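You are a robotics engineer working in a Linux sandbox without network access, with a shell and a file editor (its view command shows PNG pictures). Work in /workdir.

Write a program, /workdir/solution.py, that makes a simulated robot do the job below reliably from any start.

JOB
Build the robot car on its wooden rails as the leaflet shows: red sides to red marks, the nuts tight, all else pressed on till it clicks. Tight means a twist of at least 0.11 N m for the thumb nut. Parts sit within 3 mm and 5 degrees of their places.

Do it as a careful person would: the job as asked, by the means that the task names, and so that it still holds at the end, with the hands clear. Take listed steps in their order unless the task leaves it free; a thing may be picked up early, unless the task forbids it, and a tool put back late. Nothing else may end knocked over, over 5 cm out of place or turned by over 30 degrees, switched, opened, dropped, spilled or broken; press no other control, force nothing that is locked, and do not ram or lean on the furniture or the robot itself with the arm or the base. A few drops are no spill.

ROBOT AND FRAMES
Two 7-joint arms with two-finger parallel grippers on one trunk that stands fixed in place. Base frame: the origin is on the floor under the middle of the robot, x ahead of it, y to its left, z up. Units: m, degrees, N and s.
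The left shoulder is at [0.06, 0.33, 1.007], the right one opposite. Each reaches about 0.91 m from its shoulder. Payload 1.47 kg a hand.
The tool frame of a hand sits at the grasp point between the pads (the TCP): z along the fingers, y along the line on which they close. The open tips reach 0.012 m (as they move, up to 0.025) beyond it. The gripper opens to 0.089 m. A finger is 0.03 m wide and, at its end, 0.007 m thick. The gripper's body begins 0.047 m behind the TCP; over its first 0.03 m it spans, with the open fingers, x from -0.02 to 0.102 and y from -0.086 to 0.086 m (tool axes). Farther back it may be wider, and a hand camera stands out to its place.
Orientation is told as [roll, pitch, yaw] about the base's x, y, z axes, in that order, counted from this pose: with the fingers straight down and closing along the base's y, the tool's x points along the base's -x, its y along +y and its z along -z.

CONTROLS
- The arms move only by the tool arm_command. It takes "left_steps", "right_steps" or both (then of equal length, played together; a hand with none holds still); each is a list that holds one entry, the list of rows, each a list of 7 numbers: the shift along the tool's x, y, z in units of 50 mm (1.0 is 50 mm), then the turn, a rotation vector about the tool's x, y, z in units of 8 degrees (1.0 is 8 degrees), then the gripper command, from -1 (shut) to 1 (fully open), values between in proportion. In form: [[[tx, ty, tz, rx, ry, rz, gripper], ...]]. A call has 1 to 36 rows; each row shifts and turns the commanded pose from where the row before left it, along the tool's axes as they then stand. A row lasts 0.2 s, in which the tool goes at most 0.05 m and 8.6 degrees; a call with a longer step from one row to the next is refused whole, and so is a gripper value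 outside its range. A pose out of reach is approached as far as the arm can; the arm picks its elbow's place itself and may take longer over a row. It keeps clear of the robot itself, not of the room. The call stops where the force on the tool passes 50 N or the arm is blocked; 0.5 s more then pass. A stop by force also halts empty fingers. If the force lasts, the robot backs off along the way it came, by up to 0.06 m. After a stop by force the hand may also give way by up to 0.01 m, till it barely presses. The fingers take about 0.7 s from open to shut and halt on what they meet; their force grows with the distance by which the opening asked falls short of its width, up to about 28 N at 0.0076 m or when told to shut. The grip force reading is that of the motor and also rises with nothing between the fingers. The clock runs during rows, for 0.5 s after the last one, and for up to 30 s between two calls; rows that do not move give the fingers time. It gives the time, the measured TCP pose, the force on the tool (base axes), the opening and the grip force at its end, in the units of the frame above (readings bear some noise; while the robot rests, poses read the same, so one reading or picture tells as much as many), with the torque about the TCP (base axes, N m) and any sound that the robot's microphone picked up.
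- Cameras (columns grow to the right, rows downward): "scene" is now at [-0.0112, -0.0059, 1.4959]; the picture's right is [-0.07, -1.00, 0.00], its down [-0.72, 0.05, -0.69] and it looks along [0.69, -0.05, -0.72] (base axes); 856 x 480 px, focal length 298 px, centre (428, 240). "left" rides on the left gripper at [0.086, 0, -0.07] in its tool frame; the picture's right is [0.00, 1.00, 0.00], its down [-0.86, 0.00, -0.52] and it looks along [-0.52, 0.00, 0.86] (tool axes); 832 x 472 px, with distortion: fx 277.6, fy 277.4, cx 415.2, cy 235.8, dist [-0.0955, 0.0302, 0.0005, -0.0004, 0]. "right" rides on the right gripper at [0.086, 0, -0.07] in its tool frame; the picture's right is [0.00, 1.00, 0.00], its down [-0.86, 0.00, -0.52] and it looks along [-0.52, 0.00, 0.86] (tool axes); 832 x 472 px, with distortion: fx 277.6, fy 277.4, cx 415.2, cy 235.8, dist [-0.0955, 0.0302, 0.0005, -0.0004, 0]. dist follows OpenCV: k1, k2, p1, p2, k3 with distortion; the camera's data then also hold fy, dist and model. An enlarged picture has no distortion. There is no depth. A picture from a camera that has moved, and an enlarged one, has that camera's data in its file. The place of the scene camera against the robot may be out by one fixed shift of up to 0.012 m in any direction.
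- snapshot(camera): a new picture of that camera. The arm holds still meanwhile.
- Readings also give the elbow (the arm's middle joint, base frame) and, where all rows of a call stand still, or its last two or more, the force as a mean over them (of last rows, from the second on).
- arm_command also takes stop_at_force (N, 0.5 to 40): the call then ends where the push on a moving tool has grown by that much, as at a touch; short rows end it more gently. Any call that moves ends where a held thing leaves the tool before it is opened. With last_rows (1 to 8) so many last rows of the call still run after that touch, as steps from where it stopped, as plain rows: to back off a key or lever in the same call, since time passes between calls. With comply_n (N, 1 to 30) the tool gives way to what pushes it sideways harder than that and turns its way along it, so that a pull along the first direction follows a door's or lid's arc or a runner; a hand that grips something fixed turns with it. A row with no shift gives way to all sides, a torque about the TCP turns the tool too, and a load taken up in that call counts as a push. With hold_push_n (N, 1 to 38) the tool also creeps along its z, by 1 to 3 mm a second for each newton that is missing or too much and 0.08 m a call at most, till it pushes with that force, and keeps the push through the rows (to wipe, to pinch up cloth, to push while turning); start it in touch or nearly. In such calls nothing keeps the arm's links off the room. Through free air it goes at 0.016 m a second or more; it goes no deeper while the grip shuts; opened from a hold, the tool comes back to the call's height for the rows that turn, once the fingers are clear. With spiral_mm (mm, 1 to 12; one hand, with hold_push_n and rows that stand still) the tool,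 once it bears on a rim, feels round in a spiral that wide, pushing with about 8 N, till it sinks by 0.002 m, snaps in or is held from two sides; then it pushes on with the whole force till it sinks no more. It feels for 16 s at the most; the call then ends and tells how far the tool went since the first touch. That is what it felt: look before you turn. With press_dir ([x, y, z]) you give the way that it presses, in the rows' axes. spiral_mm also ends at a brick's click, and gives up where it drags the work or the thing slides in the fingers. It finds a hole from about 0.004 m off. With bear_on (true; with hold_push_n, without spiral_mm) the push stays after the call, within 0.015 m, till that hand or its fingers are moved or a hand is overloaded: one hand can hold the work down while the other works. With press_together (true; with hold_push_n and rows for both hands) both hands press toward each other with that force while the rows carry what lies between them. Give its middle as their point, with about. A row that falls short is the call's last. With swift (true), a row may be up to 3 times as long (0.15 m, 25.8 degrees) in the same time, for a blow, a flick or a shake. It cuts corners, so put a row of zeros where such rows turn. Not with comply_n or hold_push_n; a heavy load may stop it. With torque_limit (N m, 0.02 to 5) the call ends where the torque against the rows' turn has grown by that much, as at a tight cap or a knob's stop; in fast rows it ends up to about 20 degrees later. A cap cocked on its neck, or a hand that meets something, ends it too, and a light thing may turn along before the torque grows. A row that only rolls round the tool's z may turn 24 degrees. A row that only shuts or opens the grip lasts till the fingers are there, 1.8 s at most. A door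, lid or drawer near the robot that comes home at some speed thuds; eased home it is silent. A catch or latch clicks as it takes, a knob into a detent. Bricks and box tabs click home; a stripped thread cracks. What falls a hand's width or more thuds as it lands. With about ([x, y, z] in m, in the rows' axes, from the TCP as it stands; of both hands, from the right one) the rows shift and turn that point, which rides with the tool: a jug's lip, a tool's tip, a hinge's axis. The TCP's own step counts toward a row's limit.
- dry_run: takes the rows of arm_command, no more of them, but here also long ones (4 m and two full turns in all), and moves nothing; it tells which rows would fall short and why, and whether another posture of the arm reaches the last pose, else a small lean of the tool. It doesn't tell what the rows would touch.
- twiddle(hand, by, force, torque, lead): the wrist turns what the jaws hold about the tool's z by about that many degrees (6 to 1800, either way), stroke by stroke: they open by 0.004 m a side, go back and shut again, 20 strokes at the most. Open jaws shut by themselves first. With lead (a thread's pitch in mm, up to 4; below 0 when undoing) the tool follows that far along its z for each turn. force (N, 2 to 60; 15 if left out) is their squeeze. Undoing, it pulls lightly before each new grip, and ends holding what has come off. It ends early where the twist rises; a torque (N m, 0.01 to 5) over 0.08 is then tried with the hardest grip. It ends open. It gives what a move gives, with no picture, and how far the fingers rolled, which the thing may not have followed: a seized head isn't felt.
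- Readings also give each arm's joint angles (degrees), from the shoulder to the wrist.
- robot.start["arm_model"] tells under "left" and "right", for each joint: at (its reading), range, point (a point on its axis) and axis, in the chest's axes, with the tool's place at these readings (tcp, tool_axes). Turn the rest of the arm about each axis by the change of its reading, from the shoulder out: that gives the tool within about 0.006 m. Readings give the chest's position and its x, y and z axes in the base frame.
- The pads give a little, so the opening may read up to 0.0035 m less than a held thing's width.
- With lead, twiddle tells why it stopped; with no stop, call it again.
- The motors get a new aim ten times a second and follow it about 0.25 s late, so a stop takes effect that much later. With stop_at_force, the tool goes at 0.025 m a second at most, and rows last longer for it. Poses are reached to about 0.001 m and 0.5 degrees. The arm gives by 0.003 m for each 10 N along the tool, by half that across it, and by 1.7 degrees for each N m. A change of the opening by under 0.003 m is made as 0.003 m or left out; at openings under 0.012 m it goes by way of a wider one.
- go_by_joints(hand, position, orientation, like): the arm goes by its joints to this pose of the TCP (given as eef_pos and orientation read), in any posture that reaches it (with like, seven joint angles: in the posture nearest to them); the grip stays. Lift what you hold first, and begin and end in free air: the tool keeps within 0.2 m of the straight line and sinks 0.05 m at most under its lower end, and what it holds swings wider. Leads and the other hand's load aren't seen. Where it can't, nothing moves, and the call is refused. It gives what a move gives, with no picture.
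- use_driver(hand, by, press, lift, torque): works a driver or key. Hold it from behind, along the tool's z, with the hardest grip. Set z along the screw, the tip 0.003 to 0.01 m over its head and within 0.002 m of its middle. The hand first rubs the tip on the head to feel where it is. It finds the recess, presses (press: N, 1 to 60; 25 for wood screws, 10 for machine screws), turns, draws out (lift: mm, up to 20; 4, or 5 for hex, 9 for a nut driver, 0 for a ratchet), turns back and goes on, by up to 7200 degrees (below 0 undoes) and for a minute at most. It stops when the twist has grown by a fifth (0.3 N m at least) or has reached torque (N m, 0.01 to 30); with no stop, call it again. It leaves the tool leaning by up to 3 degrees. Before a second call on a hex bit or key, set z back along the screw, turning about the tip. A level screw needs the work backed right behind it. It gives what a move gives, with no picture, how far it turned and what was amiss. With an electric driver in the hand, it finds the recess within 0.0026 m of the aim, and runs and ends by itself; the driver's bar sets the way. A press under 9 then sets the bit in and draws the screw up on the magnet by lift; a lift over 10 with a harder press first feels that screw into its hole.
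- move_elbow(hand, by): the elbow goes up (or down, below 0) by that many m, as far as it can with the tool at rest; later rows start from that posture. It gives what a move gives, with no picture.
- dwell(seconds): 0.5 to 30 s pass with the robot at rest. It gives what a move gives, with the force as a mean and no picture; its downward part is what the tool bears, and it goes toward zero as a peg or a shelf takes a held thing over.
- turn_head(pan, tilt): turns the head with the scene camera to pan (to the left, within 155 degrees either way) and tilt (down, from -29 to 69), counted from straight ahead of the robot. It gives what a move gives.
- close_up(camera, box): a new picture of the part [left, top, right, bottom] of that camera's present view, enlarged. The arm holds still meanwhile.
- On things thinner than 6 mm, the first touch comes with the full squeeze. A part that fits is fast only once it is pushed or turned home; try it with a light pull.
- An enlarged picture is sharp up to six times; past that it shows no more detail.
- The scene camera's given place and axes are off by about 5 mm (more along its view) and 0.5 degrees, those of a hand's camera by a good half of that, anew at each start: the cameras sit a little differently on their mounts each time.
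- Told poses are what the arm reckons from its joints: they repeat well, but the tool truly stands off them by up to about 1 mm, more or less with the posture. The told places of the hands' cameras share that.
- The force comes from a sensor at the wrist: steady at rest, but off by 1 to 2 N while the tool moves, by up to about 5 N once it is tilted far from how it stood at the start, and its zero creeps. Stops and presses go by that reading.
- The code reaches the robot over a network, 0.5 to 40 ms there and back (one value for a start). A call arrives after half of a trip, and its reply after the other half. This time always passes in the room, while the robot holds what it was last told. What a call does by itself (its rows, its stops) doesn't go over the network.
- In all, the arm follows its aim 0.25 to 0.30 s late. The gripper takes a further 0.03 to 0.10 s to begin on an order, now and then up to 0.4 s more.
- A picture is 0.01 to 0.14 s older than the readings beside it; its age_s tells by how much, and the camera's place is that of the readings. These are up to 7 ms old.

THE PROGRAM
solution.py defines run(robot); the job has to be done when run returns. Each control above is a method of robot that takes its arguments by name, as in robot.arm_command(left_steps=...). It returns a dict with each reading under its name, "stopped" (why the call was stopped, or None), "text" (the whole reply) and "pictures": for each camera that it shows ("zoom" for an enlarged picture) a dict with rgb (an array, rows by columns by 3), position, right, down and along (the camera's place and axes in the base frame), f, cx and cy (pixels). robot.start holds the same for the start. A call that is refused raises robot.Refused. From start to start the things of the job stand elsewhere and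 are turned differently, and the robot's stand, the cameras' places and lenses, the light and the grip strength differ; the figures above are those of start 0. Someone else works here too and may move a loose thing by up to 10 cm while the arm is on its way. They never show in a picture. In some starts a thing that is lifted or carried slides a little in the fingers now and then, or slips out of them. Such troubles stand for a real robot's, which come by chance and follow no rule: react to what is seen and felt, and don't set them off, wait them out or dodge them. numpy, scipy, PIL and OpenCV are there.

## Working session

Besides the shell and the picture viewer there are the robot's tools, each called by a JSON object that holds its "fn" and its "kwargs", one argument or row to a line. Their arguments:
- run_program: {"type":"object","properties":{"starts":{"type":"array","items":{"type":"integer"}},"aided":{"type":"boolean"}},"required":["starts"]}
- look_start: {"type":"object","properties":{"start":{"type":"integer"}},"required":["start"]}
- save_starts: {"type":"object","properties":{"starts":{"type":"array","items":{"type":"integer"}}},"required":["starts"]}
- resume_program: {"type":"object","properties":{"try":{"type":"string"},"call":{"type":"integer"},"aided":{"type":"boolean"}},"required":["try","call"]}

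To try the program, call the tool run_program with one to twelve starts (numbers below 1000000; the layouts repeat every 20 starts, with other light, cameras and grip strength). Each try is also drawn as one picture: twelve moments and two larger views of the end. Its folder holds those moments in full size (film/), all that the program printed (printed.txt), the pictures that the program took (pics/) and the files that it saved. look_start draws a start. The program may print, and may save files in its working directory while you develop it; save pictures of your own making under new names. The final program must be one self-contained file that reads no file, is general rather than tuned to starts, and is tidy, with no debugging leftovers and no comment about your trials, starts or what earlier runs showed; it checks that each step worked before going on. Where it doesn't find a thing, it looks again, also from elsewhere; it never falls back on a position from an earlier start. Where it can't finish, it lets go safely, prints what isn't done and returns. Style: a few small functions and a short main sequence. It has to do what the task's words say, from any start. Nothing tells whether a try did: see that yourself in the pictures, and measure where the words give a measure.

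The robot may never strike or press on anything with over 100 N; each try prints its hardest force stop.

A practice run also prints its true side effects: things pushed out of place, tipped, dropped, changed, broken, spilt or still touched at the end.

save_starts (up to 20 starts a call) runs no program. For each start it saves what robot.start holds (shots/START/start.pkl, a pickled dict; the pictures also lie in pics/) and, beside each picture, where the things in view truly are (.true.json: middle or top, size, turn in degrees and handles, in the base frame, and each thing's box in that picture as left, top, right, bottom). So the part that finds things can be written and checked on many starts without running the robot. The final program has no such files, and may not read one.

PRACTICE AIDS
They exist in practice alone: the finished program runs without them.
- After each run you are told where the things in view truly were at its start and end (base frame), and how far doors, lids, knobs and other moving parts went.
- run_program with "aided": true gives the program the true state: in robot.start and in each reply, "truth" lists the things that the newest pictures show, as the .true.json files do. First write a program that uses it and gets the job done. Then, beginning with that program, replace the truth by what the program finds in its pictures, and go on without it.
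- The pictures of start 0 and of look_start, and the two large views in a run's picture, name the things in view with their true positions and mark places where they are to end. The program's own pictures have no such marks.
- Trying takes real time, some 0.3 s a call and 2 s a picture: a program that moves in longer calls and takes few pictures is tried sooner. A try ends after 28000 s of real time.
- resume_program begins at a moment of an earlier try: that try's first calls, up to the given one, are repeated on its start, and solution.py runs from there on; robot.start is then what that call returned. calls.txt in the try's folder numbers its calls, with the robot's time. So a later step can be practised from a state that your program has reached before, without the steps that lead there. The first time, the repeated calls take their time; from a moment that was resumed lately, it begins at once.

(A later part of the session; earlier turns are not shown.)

```bash
cd /workdir && cat src/geom.py src/see.py src/find.py
```

```text
import collections
import contextlib
import functools
import itertools

import cv2
import numpy as np
from scipy.spatial import ConvexHull, cKDTree
from scipy.spatial.transform import Rotation

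# ---------------------------------------------------------------- poses (mm, degrees)

UP = np.array([0, 0, 1.0])
SIDES = (1, -1)


def shift(x=0.0, y=0.0, z=0.0):
    pose = np.eye(4)
    pose[:3, 3] = x, y, z
    return pose


def turn(x=0.0, y=0.0, z=0.0):
    """The pose turned by this rotation vector."""
    pose = np.eye(4)
    pose[:3, :3] = Rotation.from_rotvec([x, y, z], degrees=True).as_matrix()
    return pose


def inv(pose):
    return np.linalg.inv(pose)


def place(pose, points):
    return np.asarray(points, float) @ pose[:3, :3].T + pose[:3, 3]


def twist(pose):
    """A pose as six numbers: its shift and its rotation vector."""
    return np.r_[pose[:3, 3], Rotation.from_matrix(pose[:3, :3]).as_rotvec(degrees=True)]


def untwist(six):
    return shift(*six[:3]) @ turn(*six[3:])


def heading(pose):
    return np.degrees(np.arctan2(pose[1, 0], pose[0, 0]))


def leaning(lean, yaw=0.0):
    """Fingers down and leaning ahead, with the hand's camera on the side away from the robot."""
    return turn(z=yaw) @ turn(y=-lean) @ turn(x=180)


def sideways(side):
    """Fingers down and leaning ahead, one behind the other, with the camera to the left (1) or right (-1)."""
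    return turn(y=-25) @ leaning(0, 90 * side)


def lifted(pose, height):
    return shift(z=height) @ pose


def at_height(pose, height):
    return lifted(pose, height - pose[2, 3])


def level(pose):
    return shift(*pose[:3, 3]) @ turn(z=heading(pose))


def spins(axis, count=24):
    """Poses turned in even steps about an axis (0, 1, 2)."""
    return np.array([turn(*np.eye(3)[axis] * 360 * k / count) for k in range(count)])


def angle(a, b):
    """By how much poses are turned against each other."""
    return np.degrees(np.arccos(np.clip(((a * b)[..., :3, :3].sum(axis=(-2, -1)) - 1) / 2, -1, 1)))


def unit(vectors):
    return vectors / (np.linalg.norm(vectors, axis=-1, keepdims=True) + 1e-12)


# ---------------------------------------------------------------- shapes


class Solid:
    """A convex piece of a thing: the hull of some points, grown by a fillet."""

    def __init__(self, points, colour, fillet=0.0):
        self.points, self.colour, self.fillet = np.array(points, float), colour, fillet
        self.planes = np.unique(ConvexHull(self.points).equations.round(5), axis=0)
        self.planes[:, 3] -= fillet
        self.middle = self.points.mean(axis=0)
        self.radius = np.linalg.norm(self.points - self.middle, axis=1).max() + 2 * fillet

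    def moved(self, pose):
        return Solid(place(pose, self.points), self.colour, self.fillet)

    def holds(self, point):
        return (self.planes @ [*point, 1]).max() < 1.5

    def depth(self, eye, rays):
        """How far each ray from the eye goes till it meets the solid."""
        way, depth = self.middle - eye, np.full(len(rays), np.inf)
        near = (rays @ way) ** 2 > way @ way - self.radius ** 2
        slope = np.float32(rays[near] @ self.planes[:, :3].T + 1e-12)
        far = np.float32(-self.planes[:, :3] @ eye - self.planes[:, 3]) / slope
        enter = (far * (slope < 0)).max(axis=1)
        leave = np.where(slope > 0, far, np.inf).min(axis=1)
        depth[near] = np.where(enter < leave, enter, np.inf)
        return depth

    def outline(self, eye, step):
        """Points along the outline as seen from the eye, and their outward normals."""
        look = unit(self.middle - eye)
        across = unit(np.cross(look, [0.83, 0.41, 0.37]))
        rays = self.points - eye
        flat = rays @ np.c_[across, np.cross(look, across)] / (rays @ look)[:, None]
        ring = cv2.convexHull(np.float32(flat * 1000), returnPoints=False)[:, 0]
        start, side = self.points[ring], self.points[np.roll(ring, -1)] - self.points[ring]
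        normal = np.cross(side, unit(start - eye))
        length = np.linalg.norm(normal, axis=1)
        ends = np.cumsum(length)
        at = np.arange(step / 2, ends[-1], step)
        k = np.searchsorted(ends, at)
        part = 1 - (ends[k] - at) / length[k]
        return start[k] + side[k] * part[:, None] + unit(normal[k]) * self.fillet, unit(normal[k])


def box(colour, x, y, z, fillet=0.0):
    """A box over these spans; one number stands for a span about the middle."""
    spans = [(-s / 2, s / 2) if np.isscalar(s) else sorted(s) for s in (x, y, z)]
    corners = itertools.product(*[(low + fillet, high - fillet) for low, high in spans])
    return Solid(list(corners), colour, fillet)


def rod(colour, axis, centre, *rings):
    """A turned piece along an axis (0, 1, 2) through centre; each ring is (place, diameter)."""
    angle = np.linspace(0, 2 * np.pi, 24 if rings[0][1] < 25 else 48, endpoint=False)
    circle = np.c_[np.cos(angle), np.sin(angle)] / 2
    return Solid(np.vstack([np.insert(centre + circle * width, axis, at, axis=1)
                            for at, width in rings]), colour)


def disc(colour, centre, height, width):
    return rod(colour, 2, centre, (height, width), (height + 0.05, width))


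def tip_reach(gap):
    """How far the finger tips stand beyond the TCP; the linkage swings them on an arc."""
    return np.sqrt(55 ** 2 - (gap / 2 - 9) ** 2) - 29.94


def fingers(gap):
    """Pads, finger plates and knuckles in the tool frame."""
    tip = tip_reach(gap)

    def slab(inner, outer, half, end, bevel):
        profile = (half, tip - 39), (half, end - bevel), (half - bevel, end)
        return [Solid([(e * x, s * (gap / 2 + y), z) for e in SIDES for y in (inner, outer)
                       for x, z in profile], 'finger') for s in SIDES]

    return (slab(0, 2, 14.7, tip - 1.35, 1.85) + slab(2, 7, 15.8, tip, 2.35)
            + slab(7, 14, 7.8, tip - 11.55, 0.01))


def linkage(gap):
    """Roughly what the links behind the fingers hide."""
    tip = tip_reach(gap)
    return [box('finger', 36, (s * (gap / 2 - 1), s * (gap / 2 + 40)), (tip - 80, tip - 33)) for s in SIDES]


# ---------------------------------------------------------------- seeing
# A thing in the scene is a pair: its solids and its pose.


class View:
    """An undistorted picture with its camera's pose."""

    def __init__(self, picture, correction=np.eye(4)):
        self.rgb, self.f = picture['rgb'], picture['f']
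        self.centre = np.array([picture['cx'], picture['cy']]) - 0.5
        self.size = np.array(self.rgb.shape[1::-1])
        self.told = shift(*1000 * np.asarray(picture['position']))
        axes = np.c_[picture['right'], picture['down'], picture['along']]
        self.told[:3, :3] = Rotation.from_matrix(axes).as_matrix()
        self.pose = self.told @ correction
        self.smooth = cv2.GaussianBlur(np.float32(self.rgb), (0, 0), 1.1)
        self.edge_maps = None

    def balanced(self):
        """The picture with the mat in its usual colour."""
        red, green, blue = np.moveaxis(self.smooth, -1, 0)
        mat = self.smooth[(blue > 1.3 * red) & (blue < 2.3 * red) & (blue > 1.1 * green)]
        return self.smooth * np.float32([86, 116, 146] / np.median(mat, axis=0) if len(mat) > 5000 else 1)

    def masks(self):
        return colour_masks(self.balanced)

    def layers(self):
        steel = 0.7 + 0.3 * (self.masks['grey'] | self.masks['gold']) - 0.6 * self.masks['black']
        return np.float32([self.masks.get(colour, steel) for colour in COLOURS])

    def pixels(self, points):
        seen = place(inv(self.pose), points)
        return seen[..., :2] / np.maximum(seen[..., 2:], 1) * self.f + self.centre

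    def rays(self, pixels):
        """The rays through these pixels, each as two points."""
        ends = place(self.pose, np.c_[(pixels - self.centre) / self.f, np.ones(len(pixels))])
        return np.stack(np.broadcast_arrays(self.pose[:3, 3], ends), axis=1)

    def shows(self, points, margin=3):
        at = self.pixels(points)
        return ((at > margin) & (at < self.size - 1 - margin)).all(axis=-1)

    def cover(self, things):
        """The pixels that these things take up."""
        mask = np.zeros(self.size[::-1], np.uint8)
        for solids, pose in things:
            for solid in solids:
                hull = cv2.convexHull(np.int32(self.pixels(place(pose, solid.points))))
                cv2.fillConvexPoly(mask, hull, 1)
        return mask

    def at(self, image, pixels, layer=0):
        width, height = map(int, self.size)
        u, v = np.int32(pixels[..., 0] + 0.5).clip(0, width - 1), np.int32(pixels[..., 1] + 0.5).clip(0, height - 1)
        return image.take((layer * height + v) * width + u)

    def edge_distance(self, pixels, angles):
        """Pixels to the nearest edge whose normal lies at about that angle."""
        if self.edge_maps is None:
            slopes = np.array([cv2.Sobel(self.smooth, cv2.CV_32F, *d) for d in ((1, 0), (0, 1))])
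            strongest = (slopes ** 2).sum(axis=0).argmax(axis=-1)
            dx, dy = np.take_along_axis(slopes, strongest[None, ..., None], -1)[..., 0]
            edges = cv2.Canny(np.int16(dx), np.int16(dy), 20, 36, L2gradient=True) > 0
            self.edge_maps = np.array([
                cv2.distanceTransform(np.uint8(~edges | (abs(np.cos(np.arctan2(dy, dx) - a)) < 0.91)),
                                      cv2.DIST_L2, 3) for a in np.arange(8) * np.pi / 8])
        return self.at(self.edge_maps, pixels, np.int32(angles * 8 / np.pi + 8.5) & 7)


def first_hit(things, eye, rays, skip=None):
    """The depth and the colour of what each ray meets first."""
    depth, colour = np.full(len(rays), np.inf), np.full(len(rays), 'mat', object)
    for solids, pose in things:
        own_eye, own_rays = place(inv(pose), eye), rays @ pose[:3, :3]
        for solid in solids:
            if solid is not skip:
                met = solid.depth(own_eye, own_rays)
                colour[met < depth] = solid.colour
                depth = np.minimum(met, depth)
    return depth, colour


def outlines(eye, step, solids, pose, others=()):
    """Points where the thing's outlines should show to the eye, their normals, and which are not of steel."""
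    lines = [solid.outline(place(inv(pose), eye), step) for solid in solids]
    owner = np.concatenate([np.full(len(line[0]), k) for k, line in enumerate(lines)])
    points = place(pose, np.vstack([line[0] for line in lines]))
    normals = np.vstack([line[1] for line in lines]) @ pose[:3, :3].T
    colour = np.array([solid.colour for solid in solids], object)[owner]
    free = np.linalg.norm(points - eye, axis=1) - 0.6 - np.array([s.fillet for s in solids])[owner] / 2
    keep = np.ones(len(points), bool)
    for aside in (-0.5, 0.5):
        rays = unit(points + aside * normals - eye)
        depth, behind = first_hit(others, eye, rays)
        for k, solid in enumerate(solids):
            met = np.where(owner == k, np.inf, first_hit([([solid], pose)], eye, rays)[0])
            behind[met < depth] = solid.colour
            depth = np.minimum(met, depth)
        keep &= depth > free
    keep &= behind != colour
    return points[keep], normals[keep], colour[keep] != 'steel'


def visible_edges(view, solids, pose, others):
    eye = view.pose[:3, 3]
    points, normals, keep = outlines(eye, max(0.8, 6 * np.linalg.norm(eye - pose[:3, 3]) / view.f), solids, pose, others)
    keep = (keep | (abs(pose[2, 2]) < 0.8)) & view.shows(points, 8)  # upright steel mirrors the ground
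    return points[keep], normals[keep]


def edge_offsets(view, points, normals, reach):
    """How far along its normal the picture has an edge near each point (nan: none)."""
    sight = points - view.pose[:3, 3]
    pixel = np.linalg.norm(sight, axis=1).mean() / view.f
    count = int(2 * reach / pixel) + 3
    steps = np.arange(-count, count + 1) * pixel
    across = points[:, None] + normals[:, None] * steps[:, None]
    along = 2 * pixel * unit(np.cross(normals, sight))[:, None]
    colours = sum(cv2.remap(view.smooth, np.float32(view.pixels(across + k * along)), None,
                            cv2.INTER_LINEAR, borderMode=cv2.BORDER_REPLICATE) for k in (-1, 0, 1)) / 3
    slope = np.linalg.norm(colours[:, 2:] - colours[:, :-2], axis=2) / 2
    before, middle, after = slope[:, :-2], slope[:, 1:-1], slope[:, 2:]
    peaks = np.where((middle > before) & (middle >= after) & (middle > 3), middle, 0)
    pick = np.arange(len(points)), (np.sqrt(peaks) * np.exp(-(steps[2:-2] / reach) ** 2 / 2)).argmax(axis=1)
    fine = (before - after)[pick] / (2 * (before + after - 2 * middle)[pick] - 1e-6)
    return np.where(peaks[pick] > 0, steps[2:-2][pick[1]] + pixel * fine, np.nan)


def search(view, points, normals, axes, slack):
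    """The twist about these axes, of about the size of slack, that lays the points on edges best."""
    pick = np.linspace(0, len(points) - 1, min(len(points), 200)).astype(int)
    points, normals = points[pick], normals[pick]
    flat = view.pixels(points + normals) - view.pixels(points)
    angles, scale = np.arctan2(flat[:, 1], flat[:, 0]), np.linalg.norm(flat, axis=1)
    own, dice = place(inv(axes), points), np.random.default_rng(0)
    tries = dice.uniform(-2, 2, (2500, 6)) * slack * dice.uniform(0.1, 1, (2500, 1)) ** 0.5
    for spread in (0.3, 0.15, 0.07, 0):
        turns = Rotation.from_rotvec(tries[:, 3:], degrees=True).as_matrix()
        moved = place(axes, own @ turns.transpose(0, 2, 1) + tries[:, None, :3])
        miss = np.minimum(view.edge_distance(view.pixels(moved), angles) / scale, 1.5).mean(axis=1)
        best = tries[np.argsort(miss + 0.005 * ((tries / slack) ** 2).sum(axis=1))[:20]]
        tries = np.vstack([best, np.repeat(best, 40, axis=0) + dice.normal(0, spread, (800, 6)) * slack])
    return best[0]


def fit(view, solids, pose, slack, others=(), axes=None, least=12):
    """Fit a thing's outlines to the picture. Gives its pose and the share of outline that was found.

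    slack tells how far off the given pose may be (mm, degrees) along and about the axes.
    """
    axes = pose if axes is None else axes
    slack, start, found = np.array(slack, float), inv(axes) @ pose, 0.0
    points, normals = visible_edges(view, solids, pose, others)
    if len(points) < least:
        return pose, found
    six = search(view, points, normals, axes, slack)
    coarse = max(1, np.linalg.norm(points - view.pose[:3, 3], axis=1).mean() / view.f / 0.35)
    for reach in coarse * np.array([0.9, 0.6, 0.4, 0.3, 0.3]):
        pose = axes @ untwist(six) @ start
        points, normals = visible_edges(view, solids, pose, others)
        if len(points) < least:
            return pose, 0.0
        offsets = edge_offsets(view, points, normals, reach)
        found, seen = np.mean(abs(offsets) < 0.35 * coarse), np.isfinite(offsets)
        arms, ways = place(inv(axes), points[seen]) - six[:3], normals[seen] @ axes[:3, :3]
        slopes = np.c_[ways, np.radians(np.cross(arms, ways))]
        weighted = slopes.T / (1 + (offsets[seen] / reach / 0.4) ** 2) / 0.25 ** 2
        six = six + np.linalg.solve(weighted @ slopes + np.diag(slack ** -2),
                                    weighted @ offsets[seen] - six / slack ** 2)
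    DEV.fitted(view, points, offsets); DEV.count = len(points)  # dev
    return axes @ untwist(six) @ start, found


COLOURS = ['red', 'orange', 'yellow', 'green', 'blue', 'white', 'grey', 'black', 'hole', 'brass', 'collar', 'spokes', 'steel']


def colour_masks(picture):
    """For each colour of the kit, the pixels that may show it."""
    hue, pure, light = cv2.split(cv2.cvtColor(picture / 255, cv2.COLOR_RGB2HSV))

    def tint(middle, spread, least, most=1.0):
        return (abs((hue - middle + 180) % 360 - 180) < spread) & (pure > least) & (pure <= most)

    masks = {'red': tint(355, 22, 0.25), 'orange': tint(27, 12, 0.52), 'yellow': tint(60, 16, 0.3),
             'green': tint(135, 38, 0.22), 'blue': tint(222, 12, 0.53),
             'white': (pure < 0.22) & (light > 0.33), 'grey': (pure < 0.22) & (light > 0.18),
             'black': (pure < 0.3) & (light < 0.47) | (light < 0.2),
             'hole': light < cv2.morphologyEx(light, cv2.MORPH_CLOSE, np.ones((25, 25))) - 0.12,
             'mat': tint(208, 14, 0.27, 0.62), 'wood': tint(38, 9, 0.25, 0.56), 'gold': tint(44, 10, 0.3)}
    masks['brass'] = masks['collar'] = masks['white'] | tint(60, 30, 0.2)
    masks['spokes'] = masks['yellow'] | masks['black']
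    return {colour: np.uint8(mask) if colour in ('white', 'grey', 'brass', 'black')
            else cv2.dilate(np.uint8(mask), np.ones((3, 3))) for colour, mask in masks.items()}
```

```bash
cd /workdir && cat src/hunt.py src/kit.py src/hand.py
```

```text
Find = collections.namedtuple('Find', 'score likeness pose shape views')
ANY_HEIGHT = -2, 85
DICE = np.random.default_rng(0)
WAYS = unit(np.array([(np.sqrt(1 - z * z) * np.cos(2.39996 * k), np.sqrt(1 - z * z) * np.sin(2.39996 * k), z)
                      for k, z in enumerate(np.linspace(-1, 1, 300))]))


class Shape:
    """Some solids, and how they look from all round."""

    def __init__(self, solids):
        self.solids = solids
        points = np.vstack([solid.points + solid.fillet * way for solid in solids for way in (*np.eye(3), *-np.eye(3))])
        self.size, self.centre = np.ptp(points, axis=0), (points.min(axis=0) + points.max(axis=0)) / 2
        self.hull = points[ConvexHull(points).vertices]

    @functools.cache
    def look(self, way):
        """From one of the WAYS: eight groups of points of one colour each, points on the outlines,
        and a weight that favours the look which accounts for more edges."""
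        eye, radius = self.centre + 220 * WAYS[way], np.linalg.norm(self.size) / 2
        across = unit(np.cross(WAYS[way], [0.83, 0.41, 0.37]))
        grid = np.mgrid[-1:1:48j, -1:1:48j].reshape(2, -1).T * radius
        rays = unit(self.centre + grid @ [across, np.cross(WAYS[way], across)] - eye)
        depth, colour = first_hit([(self.solids, np.eye(4))], eye, rays)
        if np.mean(colour[colour != 'mat'] == 'steel') > 0.7:
            colour[colour != 'mat'] = 'steel'  # from the side, the ends of a metal part mirror the ground
        names, areas = np.unique(colour[colour != 'mat'], return_counts=True)
        shares = np.cumsum(areas ** 0.5) / np.sum(areas ** 0.5)
        names = names[np.searchsorted(shares, np.arange(0.5, 8) / 8)]
        picks = np.array([DICE.choice(np.flatnonzero(colour == name), 10) for name in names]).ravel()
        points, normals, dull = outlines(eye, radius / 20, self.solids, np.eye(4))
        some = np.flatnonzero(dull | (abs(WAYS[way, 2]) < 0.7))
        weight, some = (len(some) / 150) ** 0.25, some[np.linspace(0, len(some) - 1, 60).astype(int)]
        points = np.vstack([eye + rays[picks] * depth[picks, None], points[some], (points + normals)[some]])
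        return np.float32([*points.T, np.ones(len(points))]), np.int32([COLOURS.index(name) for name in names]), weight

    def likeness(self, view, poses, blur):
        """How well the picture shows the shape at each of these poses, from 0 to 1."""
        eyes = ((view.pose[:3, 3] - poses[:, :3, 3])[:, None] @ poses[:, :3, :3])[:, 0]
        ways, which = np.unique(((eyes - self.centre) @ WAYS.T).argmax(axis=1), return_inverse=True)
        points, colours, weights = (np.array(part)[which] for part in zip(*map(self.look, ways)))
        seen = np.float32(inv(view.pose)[:3] @ poses) @ points
        pixels = seen[:, :2] * (float(view.f) / seen[:, 2:]) + np.float32(view.centre)[:, None]
        patches, edges, beside = np.split(pixels.swapaxes(1, 2), [80, 140], axis=1)
        shares = view.at(view.layers, patches.reshape(-1, 8, 10, 2), colours[..., None]) @ np.full(10, 0.1, np.float32)
        across, down = np.moveaxis(beside - edges, -1, 0)
        misses = view.edge_distance(edges, np.arctan2(down, across)) / (1.3 + float(blur) * np.sqrt(across ** 2 + down ** 2))
        return weights * (np.exp(np.log(shares + 0.2).mean(axis=1)) - 0.2) * (1 - np.minimum(misses, 1).mean(axis=1))

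    def lowest(self, poses):
        return (poses[..., 2, :3] @ self.hull.T).min(axis=-1) + poses[..., 2, 3]

    def apart(self, a, b):
        """How far the shape's centre lies apart at two poses, seen from above."""
        return np.linalg.norm((a - b)[:2] @ [*self.centre, 1])

    def jiggled(self, poses, spread):
        """The poses, shifted and turned about the shape's centre by chance."""
        sixes = DICE.normal(size=(len(poses), 6)) * spread
        moved, centres = poses.copy(), poses[:, :3] @ [*self.centre, 1]
        moved[:, :3, :3] = Rotation.from_rotvec(sixes[:, 3:], degrees=True).as_matrix() @ poses[:, :3, :3]
        moved[:, :3, 3] = centres + sixes[:, :3] - moved[:, :3, :3] @ self.centre
        return moved

    def hunt(self, views, rays, turns, floors, spread):
        """Let a swarm of poses climb to the best likeness; gives that likeness and that pose.

        The swarm starts with these turns on the rays, which are pairs of points. Its lowest points
        stay between the two floors.
        """
        def rate(poses, step):
            lowest = self.lowest(poses)
            poses[:, 2, 3] += np.clip(lowest, *floors) - lowest
            return np.mean([self.likeness(view, poses, 0.5 + 4 * step) for view in views], axis=0)

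        poses, (eyes, ends) = turns @ shift(*-self.centre), DICE.choice(rays, len(turns)).swapaxes(0, 1)
        heights = DICE.uniform(*floors, len(poses)) - self.lowest(poses)
        poses[:, :3, 3] += eyes + (ends - eyes) * ((heights - eyes[:, 2]) / (ends - eyes)[:, 2])[:, None]
        for step in np.geomspace(1, 0.06, 8):
            scores = rate(poses, step)
            for _ in range(5):
                tries = self.jiggled(poses, step * np.array(spread) * DICE.uniform(0.2, 1, (len(poses), 1)))
                rated = rate(tries, step)
                poses[rated > scores], scores = tries[rated > scores], np.maximum(rated, scores)
            order = np.argsort(-scores)
            poses = poses[np.r_[order[:len(poses) // 3], order[:len(poses) // 6 + 1], np.repeat(order[:3], 10)]]
        return scores.max(), poses[0]


def chance_turns(count, lies=None):
    """Turns by chance: any, or else those that only swing one of these lies about the vertical."""
    turns = np.tile(np.eye(4), (count, 1, 1))
    if lies is None:
        turns[:, :3, :3] = Rotation.from_quat(DICE.normal(size=(count, 4))).as_matrix()
        return turns
    turns[:, :3, :3] = Rotation.from_rotvec(DICE.uniform(-np.pi, np.pi, (count, 1)) * UP).as_matrix()
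    return turns @ DICE.choice(lies, count)


def patches(view, colour, least, known, within=1):
    """For each patch of this colour that has so many pixels and is not a known thing's, the rays through it."""
    same = [([solid for solid in solids if solid.colour == colour], pose) for solids, pose in known]
    mask = view.masks[colour] & within & ~cv2.dilate(view.cover(view.hand + same), np.ones((5, 5)))
    count, labels, stats, _ = cv2.connectedComponentsWithStats(cv2.morphologyEx(mask, cv2.MORPH_OPEN, np.ones((4, 4))))
    return [view.rays(np.argwhere(labels == k)[:, ::-1]) for k in range(1, count) if stats[k, 4] > least]


def changes(view, earlier):
    """The pixels about which a lookout differs from an earlier one."""
    corners = [(x, y, -RAILS) for x in (-100, 100) for y in (-200, 200)]
    warp = cv2.getPerspectiveTransform(*[np.float32(each.pixels(place(each.car, corners))) for each in (earlier, view)])
    old, near = cv2.warpPerspective(earlier.balanced, warp, view.size, borderMode=cv2.BORDER_REPLICATE), np.ones((5, 5))
    off = np.maximum(view.balanced - cv2.dilate(old, near), cv2.erode(old, near) - view.balanced).max(axis=2)
    return cv2.dilate(cv2.morphologyEx(np.uint8(off > 22), cv2.MORPH_OPEN, np.ones((3, 3))), near)


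def guess(views, kind, rays, mat, heights, effort=1):
    """Such a part on these rays: as it was laid out or else, where heights are given, lying on the
    mat or anyhow between those heights over it. The usual gets an allowance."""
    size = 2 + kind.size.max() / 12
    flat, free, play = [size, size, 1, 0, 0, 20], [size, size, size, 20, 20, 20], np.array([-1.5, 1.5])
    ways = [(0.08 if kind.laid_out is kind else 0.14, kind.laid_out, chance_turns(200 * effort, [np.eye(4)]), kind.rest + play, flat),
            (0.06, kind, chance_turns(300 * effort, kind.lies), play, flat),
            (0, kind, chance_turns(800 * effort), heights, free)]
    found = []
    for allowance, shape, turns, floors, spread in ways[:1] if heights is None else ways:
        likeness, pose = shape.hunt(views, rays, turns, mat + np.array(floors), spread)
        found.append(Find(likeness + allowance, likeness, pose, shape, views))
    DEV.guess = [round(float(f[0]), 2) for f in found]  # dev
    return max(found, key=lambda find: find.score)


def identify(views, kind, find, mat):
    """A thorough guess in new pictures at a part found before; a second one starts where the first ends."""
    heights = ANY_HEIGHT
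    for effort in 2, 4:
        eye, middle = find.views[0].pose[:3, 3], place(find.pose, kind.centre)
        rays = np.array([(eye, middle + miss) for miss in DICE.normal(0, 3, (200, 3))])
        again = guess(views, kind, rays, mat, heights, effort)
        find = again if find.views is not views or again.score > find.score else find
        heights = np.fmax(place(find.pose, kind.centre)[2] - mat - [0.6 * kind.size.max(), 0.2 * kind.size.min()], -2)
    return find


# ---------------------------------------------------------------- the kit
# Every thing is drawn as it sits on the car: x from the headlights to the motors, z up.

STUDS = [(81, 38), (81, -38), (-47, 45), (-47, -45)]
RAILS = 33  # from the mat to the chassis' top

CHASSIS = [box('orange', 182, 110, (-0.2, 0)),
           box('black', (-29.8, -4.2), 62.7, (0, 11)), box('red', (-29.5, -4.4), (-37.6, -31.4), (0, 0.2)),
           box('black', (-41.4, -37.4), 22.2, (0, 8.5)), box('red', (-66.6, -62.6), 22.2, (0, 8.5)),
           box('black', (-91, -77.5), 36, (0, 9))]
for _s in SIDES:
    CHASSIS += [box('black', (68.5, 71.5), (26 * _s, 44 * _s), (0, 8), 0.8),
                box('black', (55.1, 67.1), (22.1 * _s, 25.1 * _s), (0, 8), 0.8),
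                box('black', (1.6, 4.6), (28 * _s, 42 * _s), (0, 8), 0.8),
                box('black', (30.6, 47.6), (17.1 * _s, 25.1 * _s), (0, 9)),
                box('black', (30.6, 47.6), (44.9 * _s, 52.9 * _s), (0, 9))]
for _stud in STUDS:
    CHASSIS += [rod('steel', 2, _stud, (0, 4), (39, 4)), rod('white', 2, _stud, (39, 4), (49, 4), (50, 2))]
UNDERNEATH = box('mat', 182, 110, (-RAILS, 0))
TABLE = box('mat', 380, 960, (-RAILS - 1, -RAILS))  # as far as the hands can work on it

LIES = np.array([turn(), turn(x=180), turn(x=90), turn(x=-90), turn(y=90), turn(y=-90)])


class Kind(Shape):
    """A sort of part: its shape, how it rests on the mat, and how it is held and set in."""

    def __init__(self, name, solids, width, tips, depth, stand=(), rest=0, alike=spins(2, 1), back=UP,
                 clicks=True, peek=(0, 0), lead=2.4, par=0.7):
        super().__init__(solids)
        self.name = name
        self.width = width  # between the pads
        self.grasps = np.array(tips) @ shift(z=-tip_reach(width))  # the tool's usual poses in the part's frame
        self.depth = depth  # from its first touch with the car to its seat
        self.started = depth - lead  # so near its seat it has surely gone in
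        self.laid_out = Shape([*solids, *stand]) if stand else self  # with what it stands in at first
        self.rest = rest  # how high over the mat it then lies
        self.alike = alike  # the turns after which it is the same again
        self.back = np.array(back)  # the side from which it goes on
        self.clicks = clicks
        self.peek = peek  # how far aside it has to be held for the camera to see its place
        self.par = par  # the likeness that pictures of it usually reach
        self.colour = next(solid.colour for solid in solids if solid.colour != 'steel')
        self.weight = np.average([s.middle for s in solids], 0, [ConvexHull(s.points).volume for s in solids])
        self.lies = np.array([lie for lie in LIES if self.steady(lie)])

    def steady(self, lie):
        """Whether it stays as it is put on the mat."""
        points = place(lie, self.hull - self.weight)
        low = points[:, 2].min()
        foot = points[points[:, 2] < low + 2.2, :2]
        return np.r_[foot.max(axis=0), -foot.min(axis=0)].min() > -0.16 * low


def tips_at(x, z, lean=25):
    """The middle of the finger tips. The hand leans, for it does not reach the car pointing down;
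    to reach farther, it leans more about the tips' lower corner."""
    return [shift(x, 0, z) @ leaning(lean) @ shift(-15) @ turn(y=more) @ shift(15) for more in (0, 8, 16)]


def motor(name, side):
    axis = (0, 11.2)
    return Kind(name, [box('yellow', 37, 19, (0, 22.4), 2),
                       rod('yellow', 0, axis, (-18.5, 19), (-25.4, 19)),
                       rod('steel', 0, axis, (-25.4, 19), (-39.3, 19)),
                       rod('black', 0, axis, (-39.3, 17.6), (-44.5, 17.6)),
                       rod('white', 1, (7.5, 11.2), (9.5 * side, 5.4), (19 * side, 5.4), (20 * side, 3.9))],
                19, tips_at(-3, 16.7), depth=9, clicks=False)


def wheel(name, side):
    tyre = (-13, 50.2), (-11.1, 57.8), (-6.8, 62.1), (6.8, 62.1), (11.1, 57.8), (13, 50.2)
    return Kind(name, [rod('black', 1, (0, 0), *tyre), rod('yellow', 1, (0, 0), (-13 * side, 12), (-25 * side, 12))]
                + [rod('spokes', 1, (0, 0), (13.05 * s, 48), (13.1 * s, 48)) for s in SIDES],
                62, [shift(y=5 * side) @ turn(y=-more) @ sideways(side) @ shift(z=7) for more in (0, 8, 16)],
                depth=11.5, lead=6, alike=spins(1), back=(0, side, 0), par=0.5)


LEFT_MOTOR, RIGHT_MOTOR = motor('left motor', 1), motor('right motor', -1)
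LEFT_WHEEL, RIGHT_WHEEL = wheel('left wheel', 1), wheel('right wheel', -1)
STRAP = Kind('strap', [box('white', 12, 30.9, (21.6, 25), 0.9)]
             + [box('white', 12, (12.4 * s, 15.4 * s), (0, 21.6)) for s in SIDES],
             31, tips_at(8, 18.5), depth=8, alike=spins(2, 2))
PACK = Kind('power pack', [box('green', 18.9, (-19.9, 27.9), (0, 28), 1.5),
                           box('red', 18.9, (-27.9, -20), (0, 28), 1.5), box('white', (-9.55, -9.5), (-15.8, 23.8), (9, 24.3))],
            56, tips_at(6, 19), depth=9)
DRIVER = Kind('motor driver', [box('green', 28, 42, (7.8, 9.3)), box('red', (-14, -11.45), 42, (9.3, 9.35)),
                               box('black', (-5.1, 8.9), 22, (9.3, 24.4))]
              + [box('steel', (12.3 * s, 12.9 * s), 18.5, (0, 7.8)) for s in SIDES]
              + [box('blue', 11, (14.1 * s, 20.5 * s), (9.3, 18.5), 0.5) for s in SIDES],
              42, tips_at(6, 8.8, 20), depth=5.2)
LIGHTS = Kind('headlight bar', [box('black', 9.9, 76, (7, 23), 1.9), box('black', 6, 30, (0, 7))]
              + [rod('white', 0, (y, 15), (-5, 9.6), (-8.3, 9.6)) for y in (-28, -14, 14, 28)],
              76, tips_at(7, 16), depth=7, stand=[box('black', 18.1, 44.1, (-2, 7))])
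SPACER = Kind('spacer', [rod('steel', 2, (0, 0), (0, 12), (35.7, 12)),
                         rod('white', 2, (0, 0), (35.7, 11.8), (36, 11.2)), disc('hole', (0, 0), 36, 4.6),
                         disc('white', (0, 0), -0.05, 11.6), disc('hole', (0, 0), -0.1, 4.6)],
              12, tips_at(8, 31, 30), depth=50, lead=6, clicks=False, par=0.6,
              alike=np.vstack([spins(2), shift(z=36) @ turn(x=180) @ spins(2)]))
DECK = Kind('upper deck', [box('blue', 148, 108, (2.5, 3)), box('black', (-37.8, 13.8), 30.6, (3, 15)),
                           box('black', (41.5, 54.5), 13, (3, 14))]
            + [disc('hole', (x - 17, y), 3, 4.45) for x, y in STUDS],
            30.6, tips_at(4, 10.8), depth=14, rest=14.5, clicks=False, peek=(-70, 0))
NUT = Kind('thumb nut', [rod('steel', 2, (0, 0), (3.5, 18), (11.7, 18)), rod('steel', 2, (0, 0), (0, 8.8), (3.5, 8.8)),
                         disc('brass', (0, 0), 11.7, 18), disc('brass', (0, 0), 3.45, 18), disc('collar', (0, 0), -0.05, 8.8),
                         disc('hole', (0, 0), 11.75, 4.65), disc('hole', (0, 0), -0.1, 4.65)],
           18.5, tips_at(10, 10.2, 32), depth=11, alike=spins(2), clicks=False)
RECEIVER = Kind('receiver', [box('grey', 44.9, 24, (0, 21), 2.1), box('white', 34, 16, (21, 21.05))],
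                24, tips_at(6, 18), depth=10, alike=spins(2, 2))
ANTENNA = Kind('antenna', [rod('black', 2, (0, 0), (0, 11), (15.5, 11), (19, 8.5)),
                           rod('black', 2, (0, 0), (19, 8.5), (64, 7)), rod('brass', 2, (0, 0), (-9, 4.8), (0, 4.8)),
                           rod('red', 2, (0, 0), (63.8, 7.3), (68.2, 7.3)),
                           rod('black', 2, (0, 0), (68.2, 7), (71.5, 7), (74.8, 4.1))],
               8, tips_at(7, 27, 28), depth=9, stand=[box('black', 24, 24, (-11, 0))], alike=spins(2),
               peek=(0, -30), par=0.6)


# ---------------------------------------------------------------- the hands

MOUNT = shift(86, 0, -70) @ turn(-24.4, -24.41, 87.55)  # a hand's camera in its tool frame, as told
OPEN = 89


class Trouble(Exception):
    """A step that did not work."""


def fell_short(reply):
    return any('out of reach' in key for key in reply)


class Hand:
    """One arm with its gripper and camera."""

    def __init__(self, robot, name, readings):
        self.robot, self.name, self.readings = robot, name, readings
        self.side = 1 if name == 'left' else -1
        self.lens, self.model = robot.start['pictures'][name], robot.start['arm_model'][name]
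        self.shoulder = np.array([60, 330 * self.side, 1007])
        self.opening = OPEN
        self.part = None  # the kind of part that it holds
        self.held, self.refuge = None, None  # that part's pose in the tool frame, and where it can be left
        self.clicks = 0
        self.correction = np.eye(4)  # from the told camera to the true one
        self.bias = np.zeros(3)  # of the TCP's reading against the steadier place of the camera
        self.aim, self.looks = self.pose, 0  # the commanded pose, and how many pictures bear it out

    def read(self, what):
        return np.array(self.readings[f'{self.name}_{what}'])

    @property
    def pose(self):
        pose = shift(*1000 * self.read('eef_pos') + self.bias)
        pose[:3, :3] = (Rotation.from_euler('xyz', self.read('orientation'), degrees=True).as_matrix()
                        @ np.diag([-1, 1, -1]))
        return pose

    @property
    def gap(self):
        return 1000 * float(self.read('finger_gap'))

    @property
    def holding(self):
        return self.read('grip_force') > 8 and self.gap > self.opening + 3

    def rows(self, poses, openings=None):
        """The rows that lead from the commanded pose through these poses."""
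        steps = [twist(inv(a) @ b) for a, b in zip([self.aim, *poses], poses)]
        return [[*map(float, six[:3] / 50), *map(float, six[3:] / 8), float(2 * opening / OPEN - 1)]
                for six, opening in zip(steps, openings or itertools.repeat(self.opening))]

    def play(self, poses, openings=None, **options):
        """Run through the poses, a row each, and keep track of the commanded pose."""
        for first in range(0, len(poses), 36):
            way = [self.aim, *poses[first:first + 36]]
            rows = self.rows(way[1:], openings and openings[first:])
            reply = self.robot.arm_command(**{self.name + '_steps': [rows]}, **options)
            self.readings.update(reply)
            DEV.reply(self, reply, options)  # dev
            self.aim = way[-1]
            self.clicks += any(sound in str(reply.get('heard')) for sound in ('snap', 'click'))
            if 'lies on the row' in str(reply['stopped']):
                fine = [a @ untwist(k / 20 * twist(inv(a) @ b)) for a, b in zip(way, way[1:]) for k in range(21)]
                self.aim = min(fine, key=lambda pose: np.linalg.norm(twist(inv(pose) @ self.pose)))
            elif reply['stopped'] or fell_short(reply) or 'hold_push_n' in options:
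                self.aim, self.looks = self.pose, 0
            if self.part and 'left the tool' in str(reply['stopped']):
                raise Trouble('the part has slipped out of the fingers')
            if reply['stopped'] or fell_short(reply):
                self.looks = 0
                break
        return reply

    def way(self, poses, stride=45.0, swing=7.5):
        """Even steps along the straight lines through these poses."""
        way = []
        for start, end in zip([self.aim, *poses], poses):
            six = twist(inv(start) @ end)
            count = int(np.ceil(max(np.linalg.norm(six[:3]) / stride, np.linalg.norm(six[3:]) / swing)))
            way += [start @ untwist(six * (k + 1) / count) for k in range(count)]
        return way

    def move(self, *poses, stride=45.0, settle=0, **options):
        if np.linalg.norm((poses[-1] - self.aim)[:3, 3]) > 100:
            self.looks = 0
        return self.play(self.way(poses, stride) + [poses[-1]] * settle or [self.aim], **options)

    def go(self, *poses, **options):
        """A move that has to reach its end."""
        reply = self.move(*poses, **options)
        if reply['stopped'] or fell_short(reply):
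            raise Trouble(reply['stopped'] or f'the {self.name} arm does not reach that far')

    def reaches(self, poses):
        reply = self.robot.dry_run(**{self.name + '_steps': [self.rows(poses)]})
        if 'every row is in reach' not in reply['text']: DEV.log('   dry', reply['text'][:300])  # dev
        return 'every row is in reach' in reply['text']

    def press(self, way, force, poses=None, **options):
        """Push with this force along a way in the base frame."""
        way = [float(v) for v in self.aim[:3, :3].T @ unit(np.array(way, float))]
        self.play(poses or [self.aim] * 6, hold_push_n=force, press_dir=way, **options)

    def grip(self, opening):
        self.opening = min(opening, OPEN)
        self.play([self.aim] * 2)

    def look(self, centre, radius):
        """An enlarged picture that shows this much about a point."""
        x, y, depth = place(inv(self.aim @ MOUNT @ self.correction), centre)
        lens, spread = self.lens, (x * x + y * y) / depth ** 2
        scale = lens['f'] * (1 + lens['dist'][0] * spread + lens['dist'][1] * spread ** 2) / depth
        size = np.array(lens['rgb'].shape[1::-1])
        half = np.clip(radius * lens['f'] / depth / size[1], 1 / 12, 1 / 2) * size
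        middle = np.clip([lens['cx'] + x * scale, lens['cy'] + y * scale], half, size - half)
        reply = self.robot.close_up(camera=self.name, box=[int(v) for v in (*middle - half, *middle + half)])
        view = View(reply['pictures']['zoom'], self.correction)
        view.tool = view.told @ inv(MOUNT)
        view.hand = [(fingers(self.gap) + linkage(self.gap), view.tool)]
        self.looks += 1
        DEV.drift = twist(inv(self.aim) @ view.tool)  # dev
        self.bias += (view.tool - self.pose)[:3, 3] / min(self.looks, 3)
        self.aim = self.aim @ untwist(twist(inv(self.aim) @ view.tool) / min(self.looks, 3))
        DEV.view(self, view)  # dev
        return view

    def turn_round(self):
        """Roll the wrist, the way its last joint allows, till the camera is on the far side."""
        sense = np.sign(np.dot(self.model['axis'][6], self.model['tool_axes'][2]))
        angle, joint = twist(inv(self.aim) @ leaning(0))[5], self.read('joint angles')[6]
        angle = min((angle - 360, angle, angle + 360), key=lambda a: abs(joint + sense * a))
        self.play([self.aim @ turn(z=angle * k / 12) for k in range(1, 13)])

    def calibrate(self):
        """Find where the camera truly sits, from its picture of the fingers."""
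        for opening, slack in (60, 4), (24, 0.5):
            self.grip(opening)
            view = self.look(place(self.aim, [0, 0, 8]), 27)
            seen, found = fit(view, fingers(self.gap), view.tool, [slack] * 3 + [0.15] * 3,
                              [(linkage(self.gap), view.tool)])
            self.correction = inv(MOUNT) @ inv(seen) @ view.pose
            DEV.log('calibrate', self.name, twist(self.correction), found)  # dev
```

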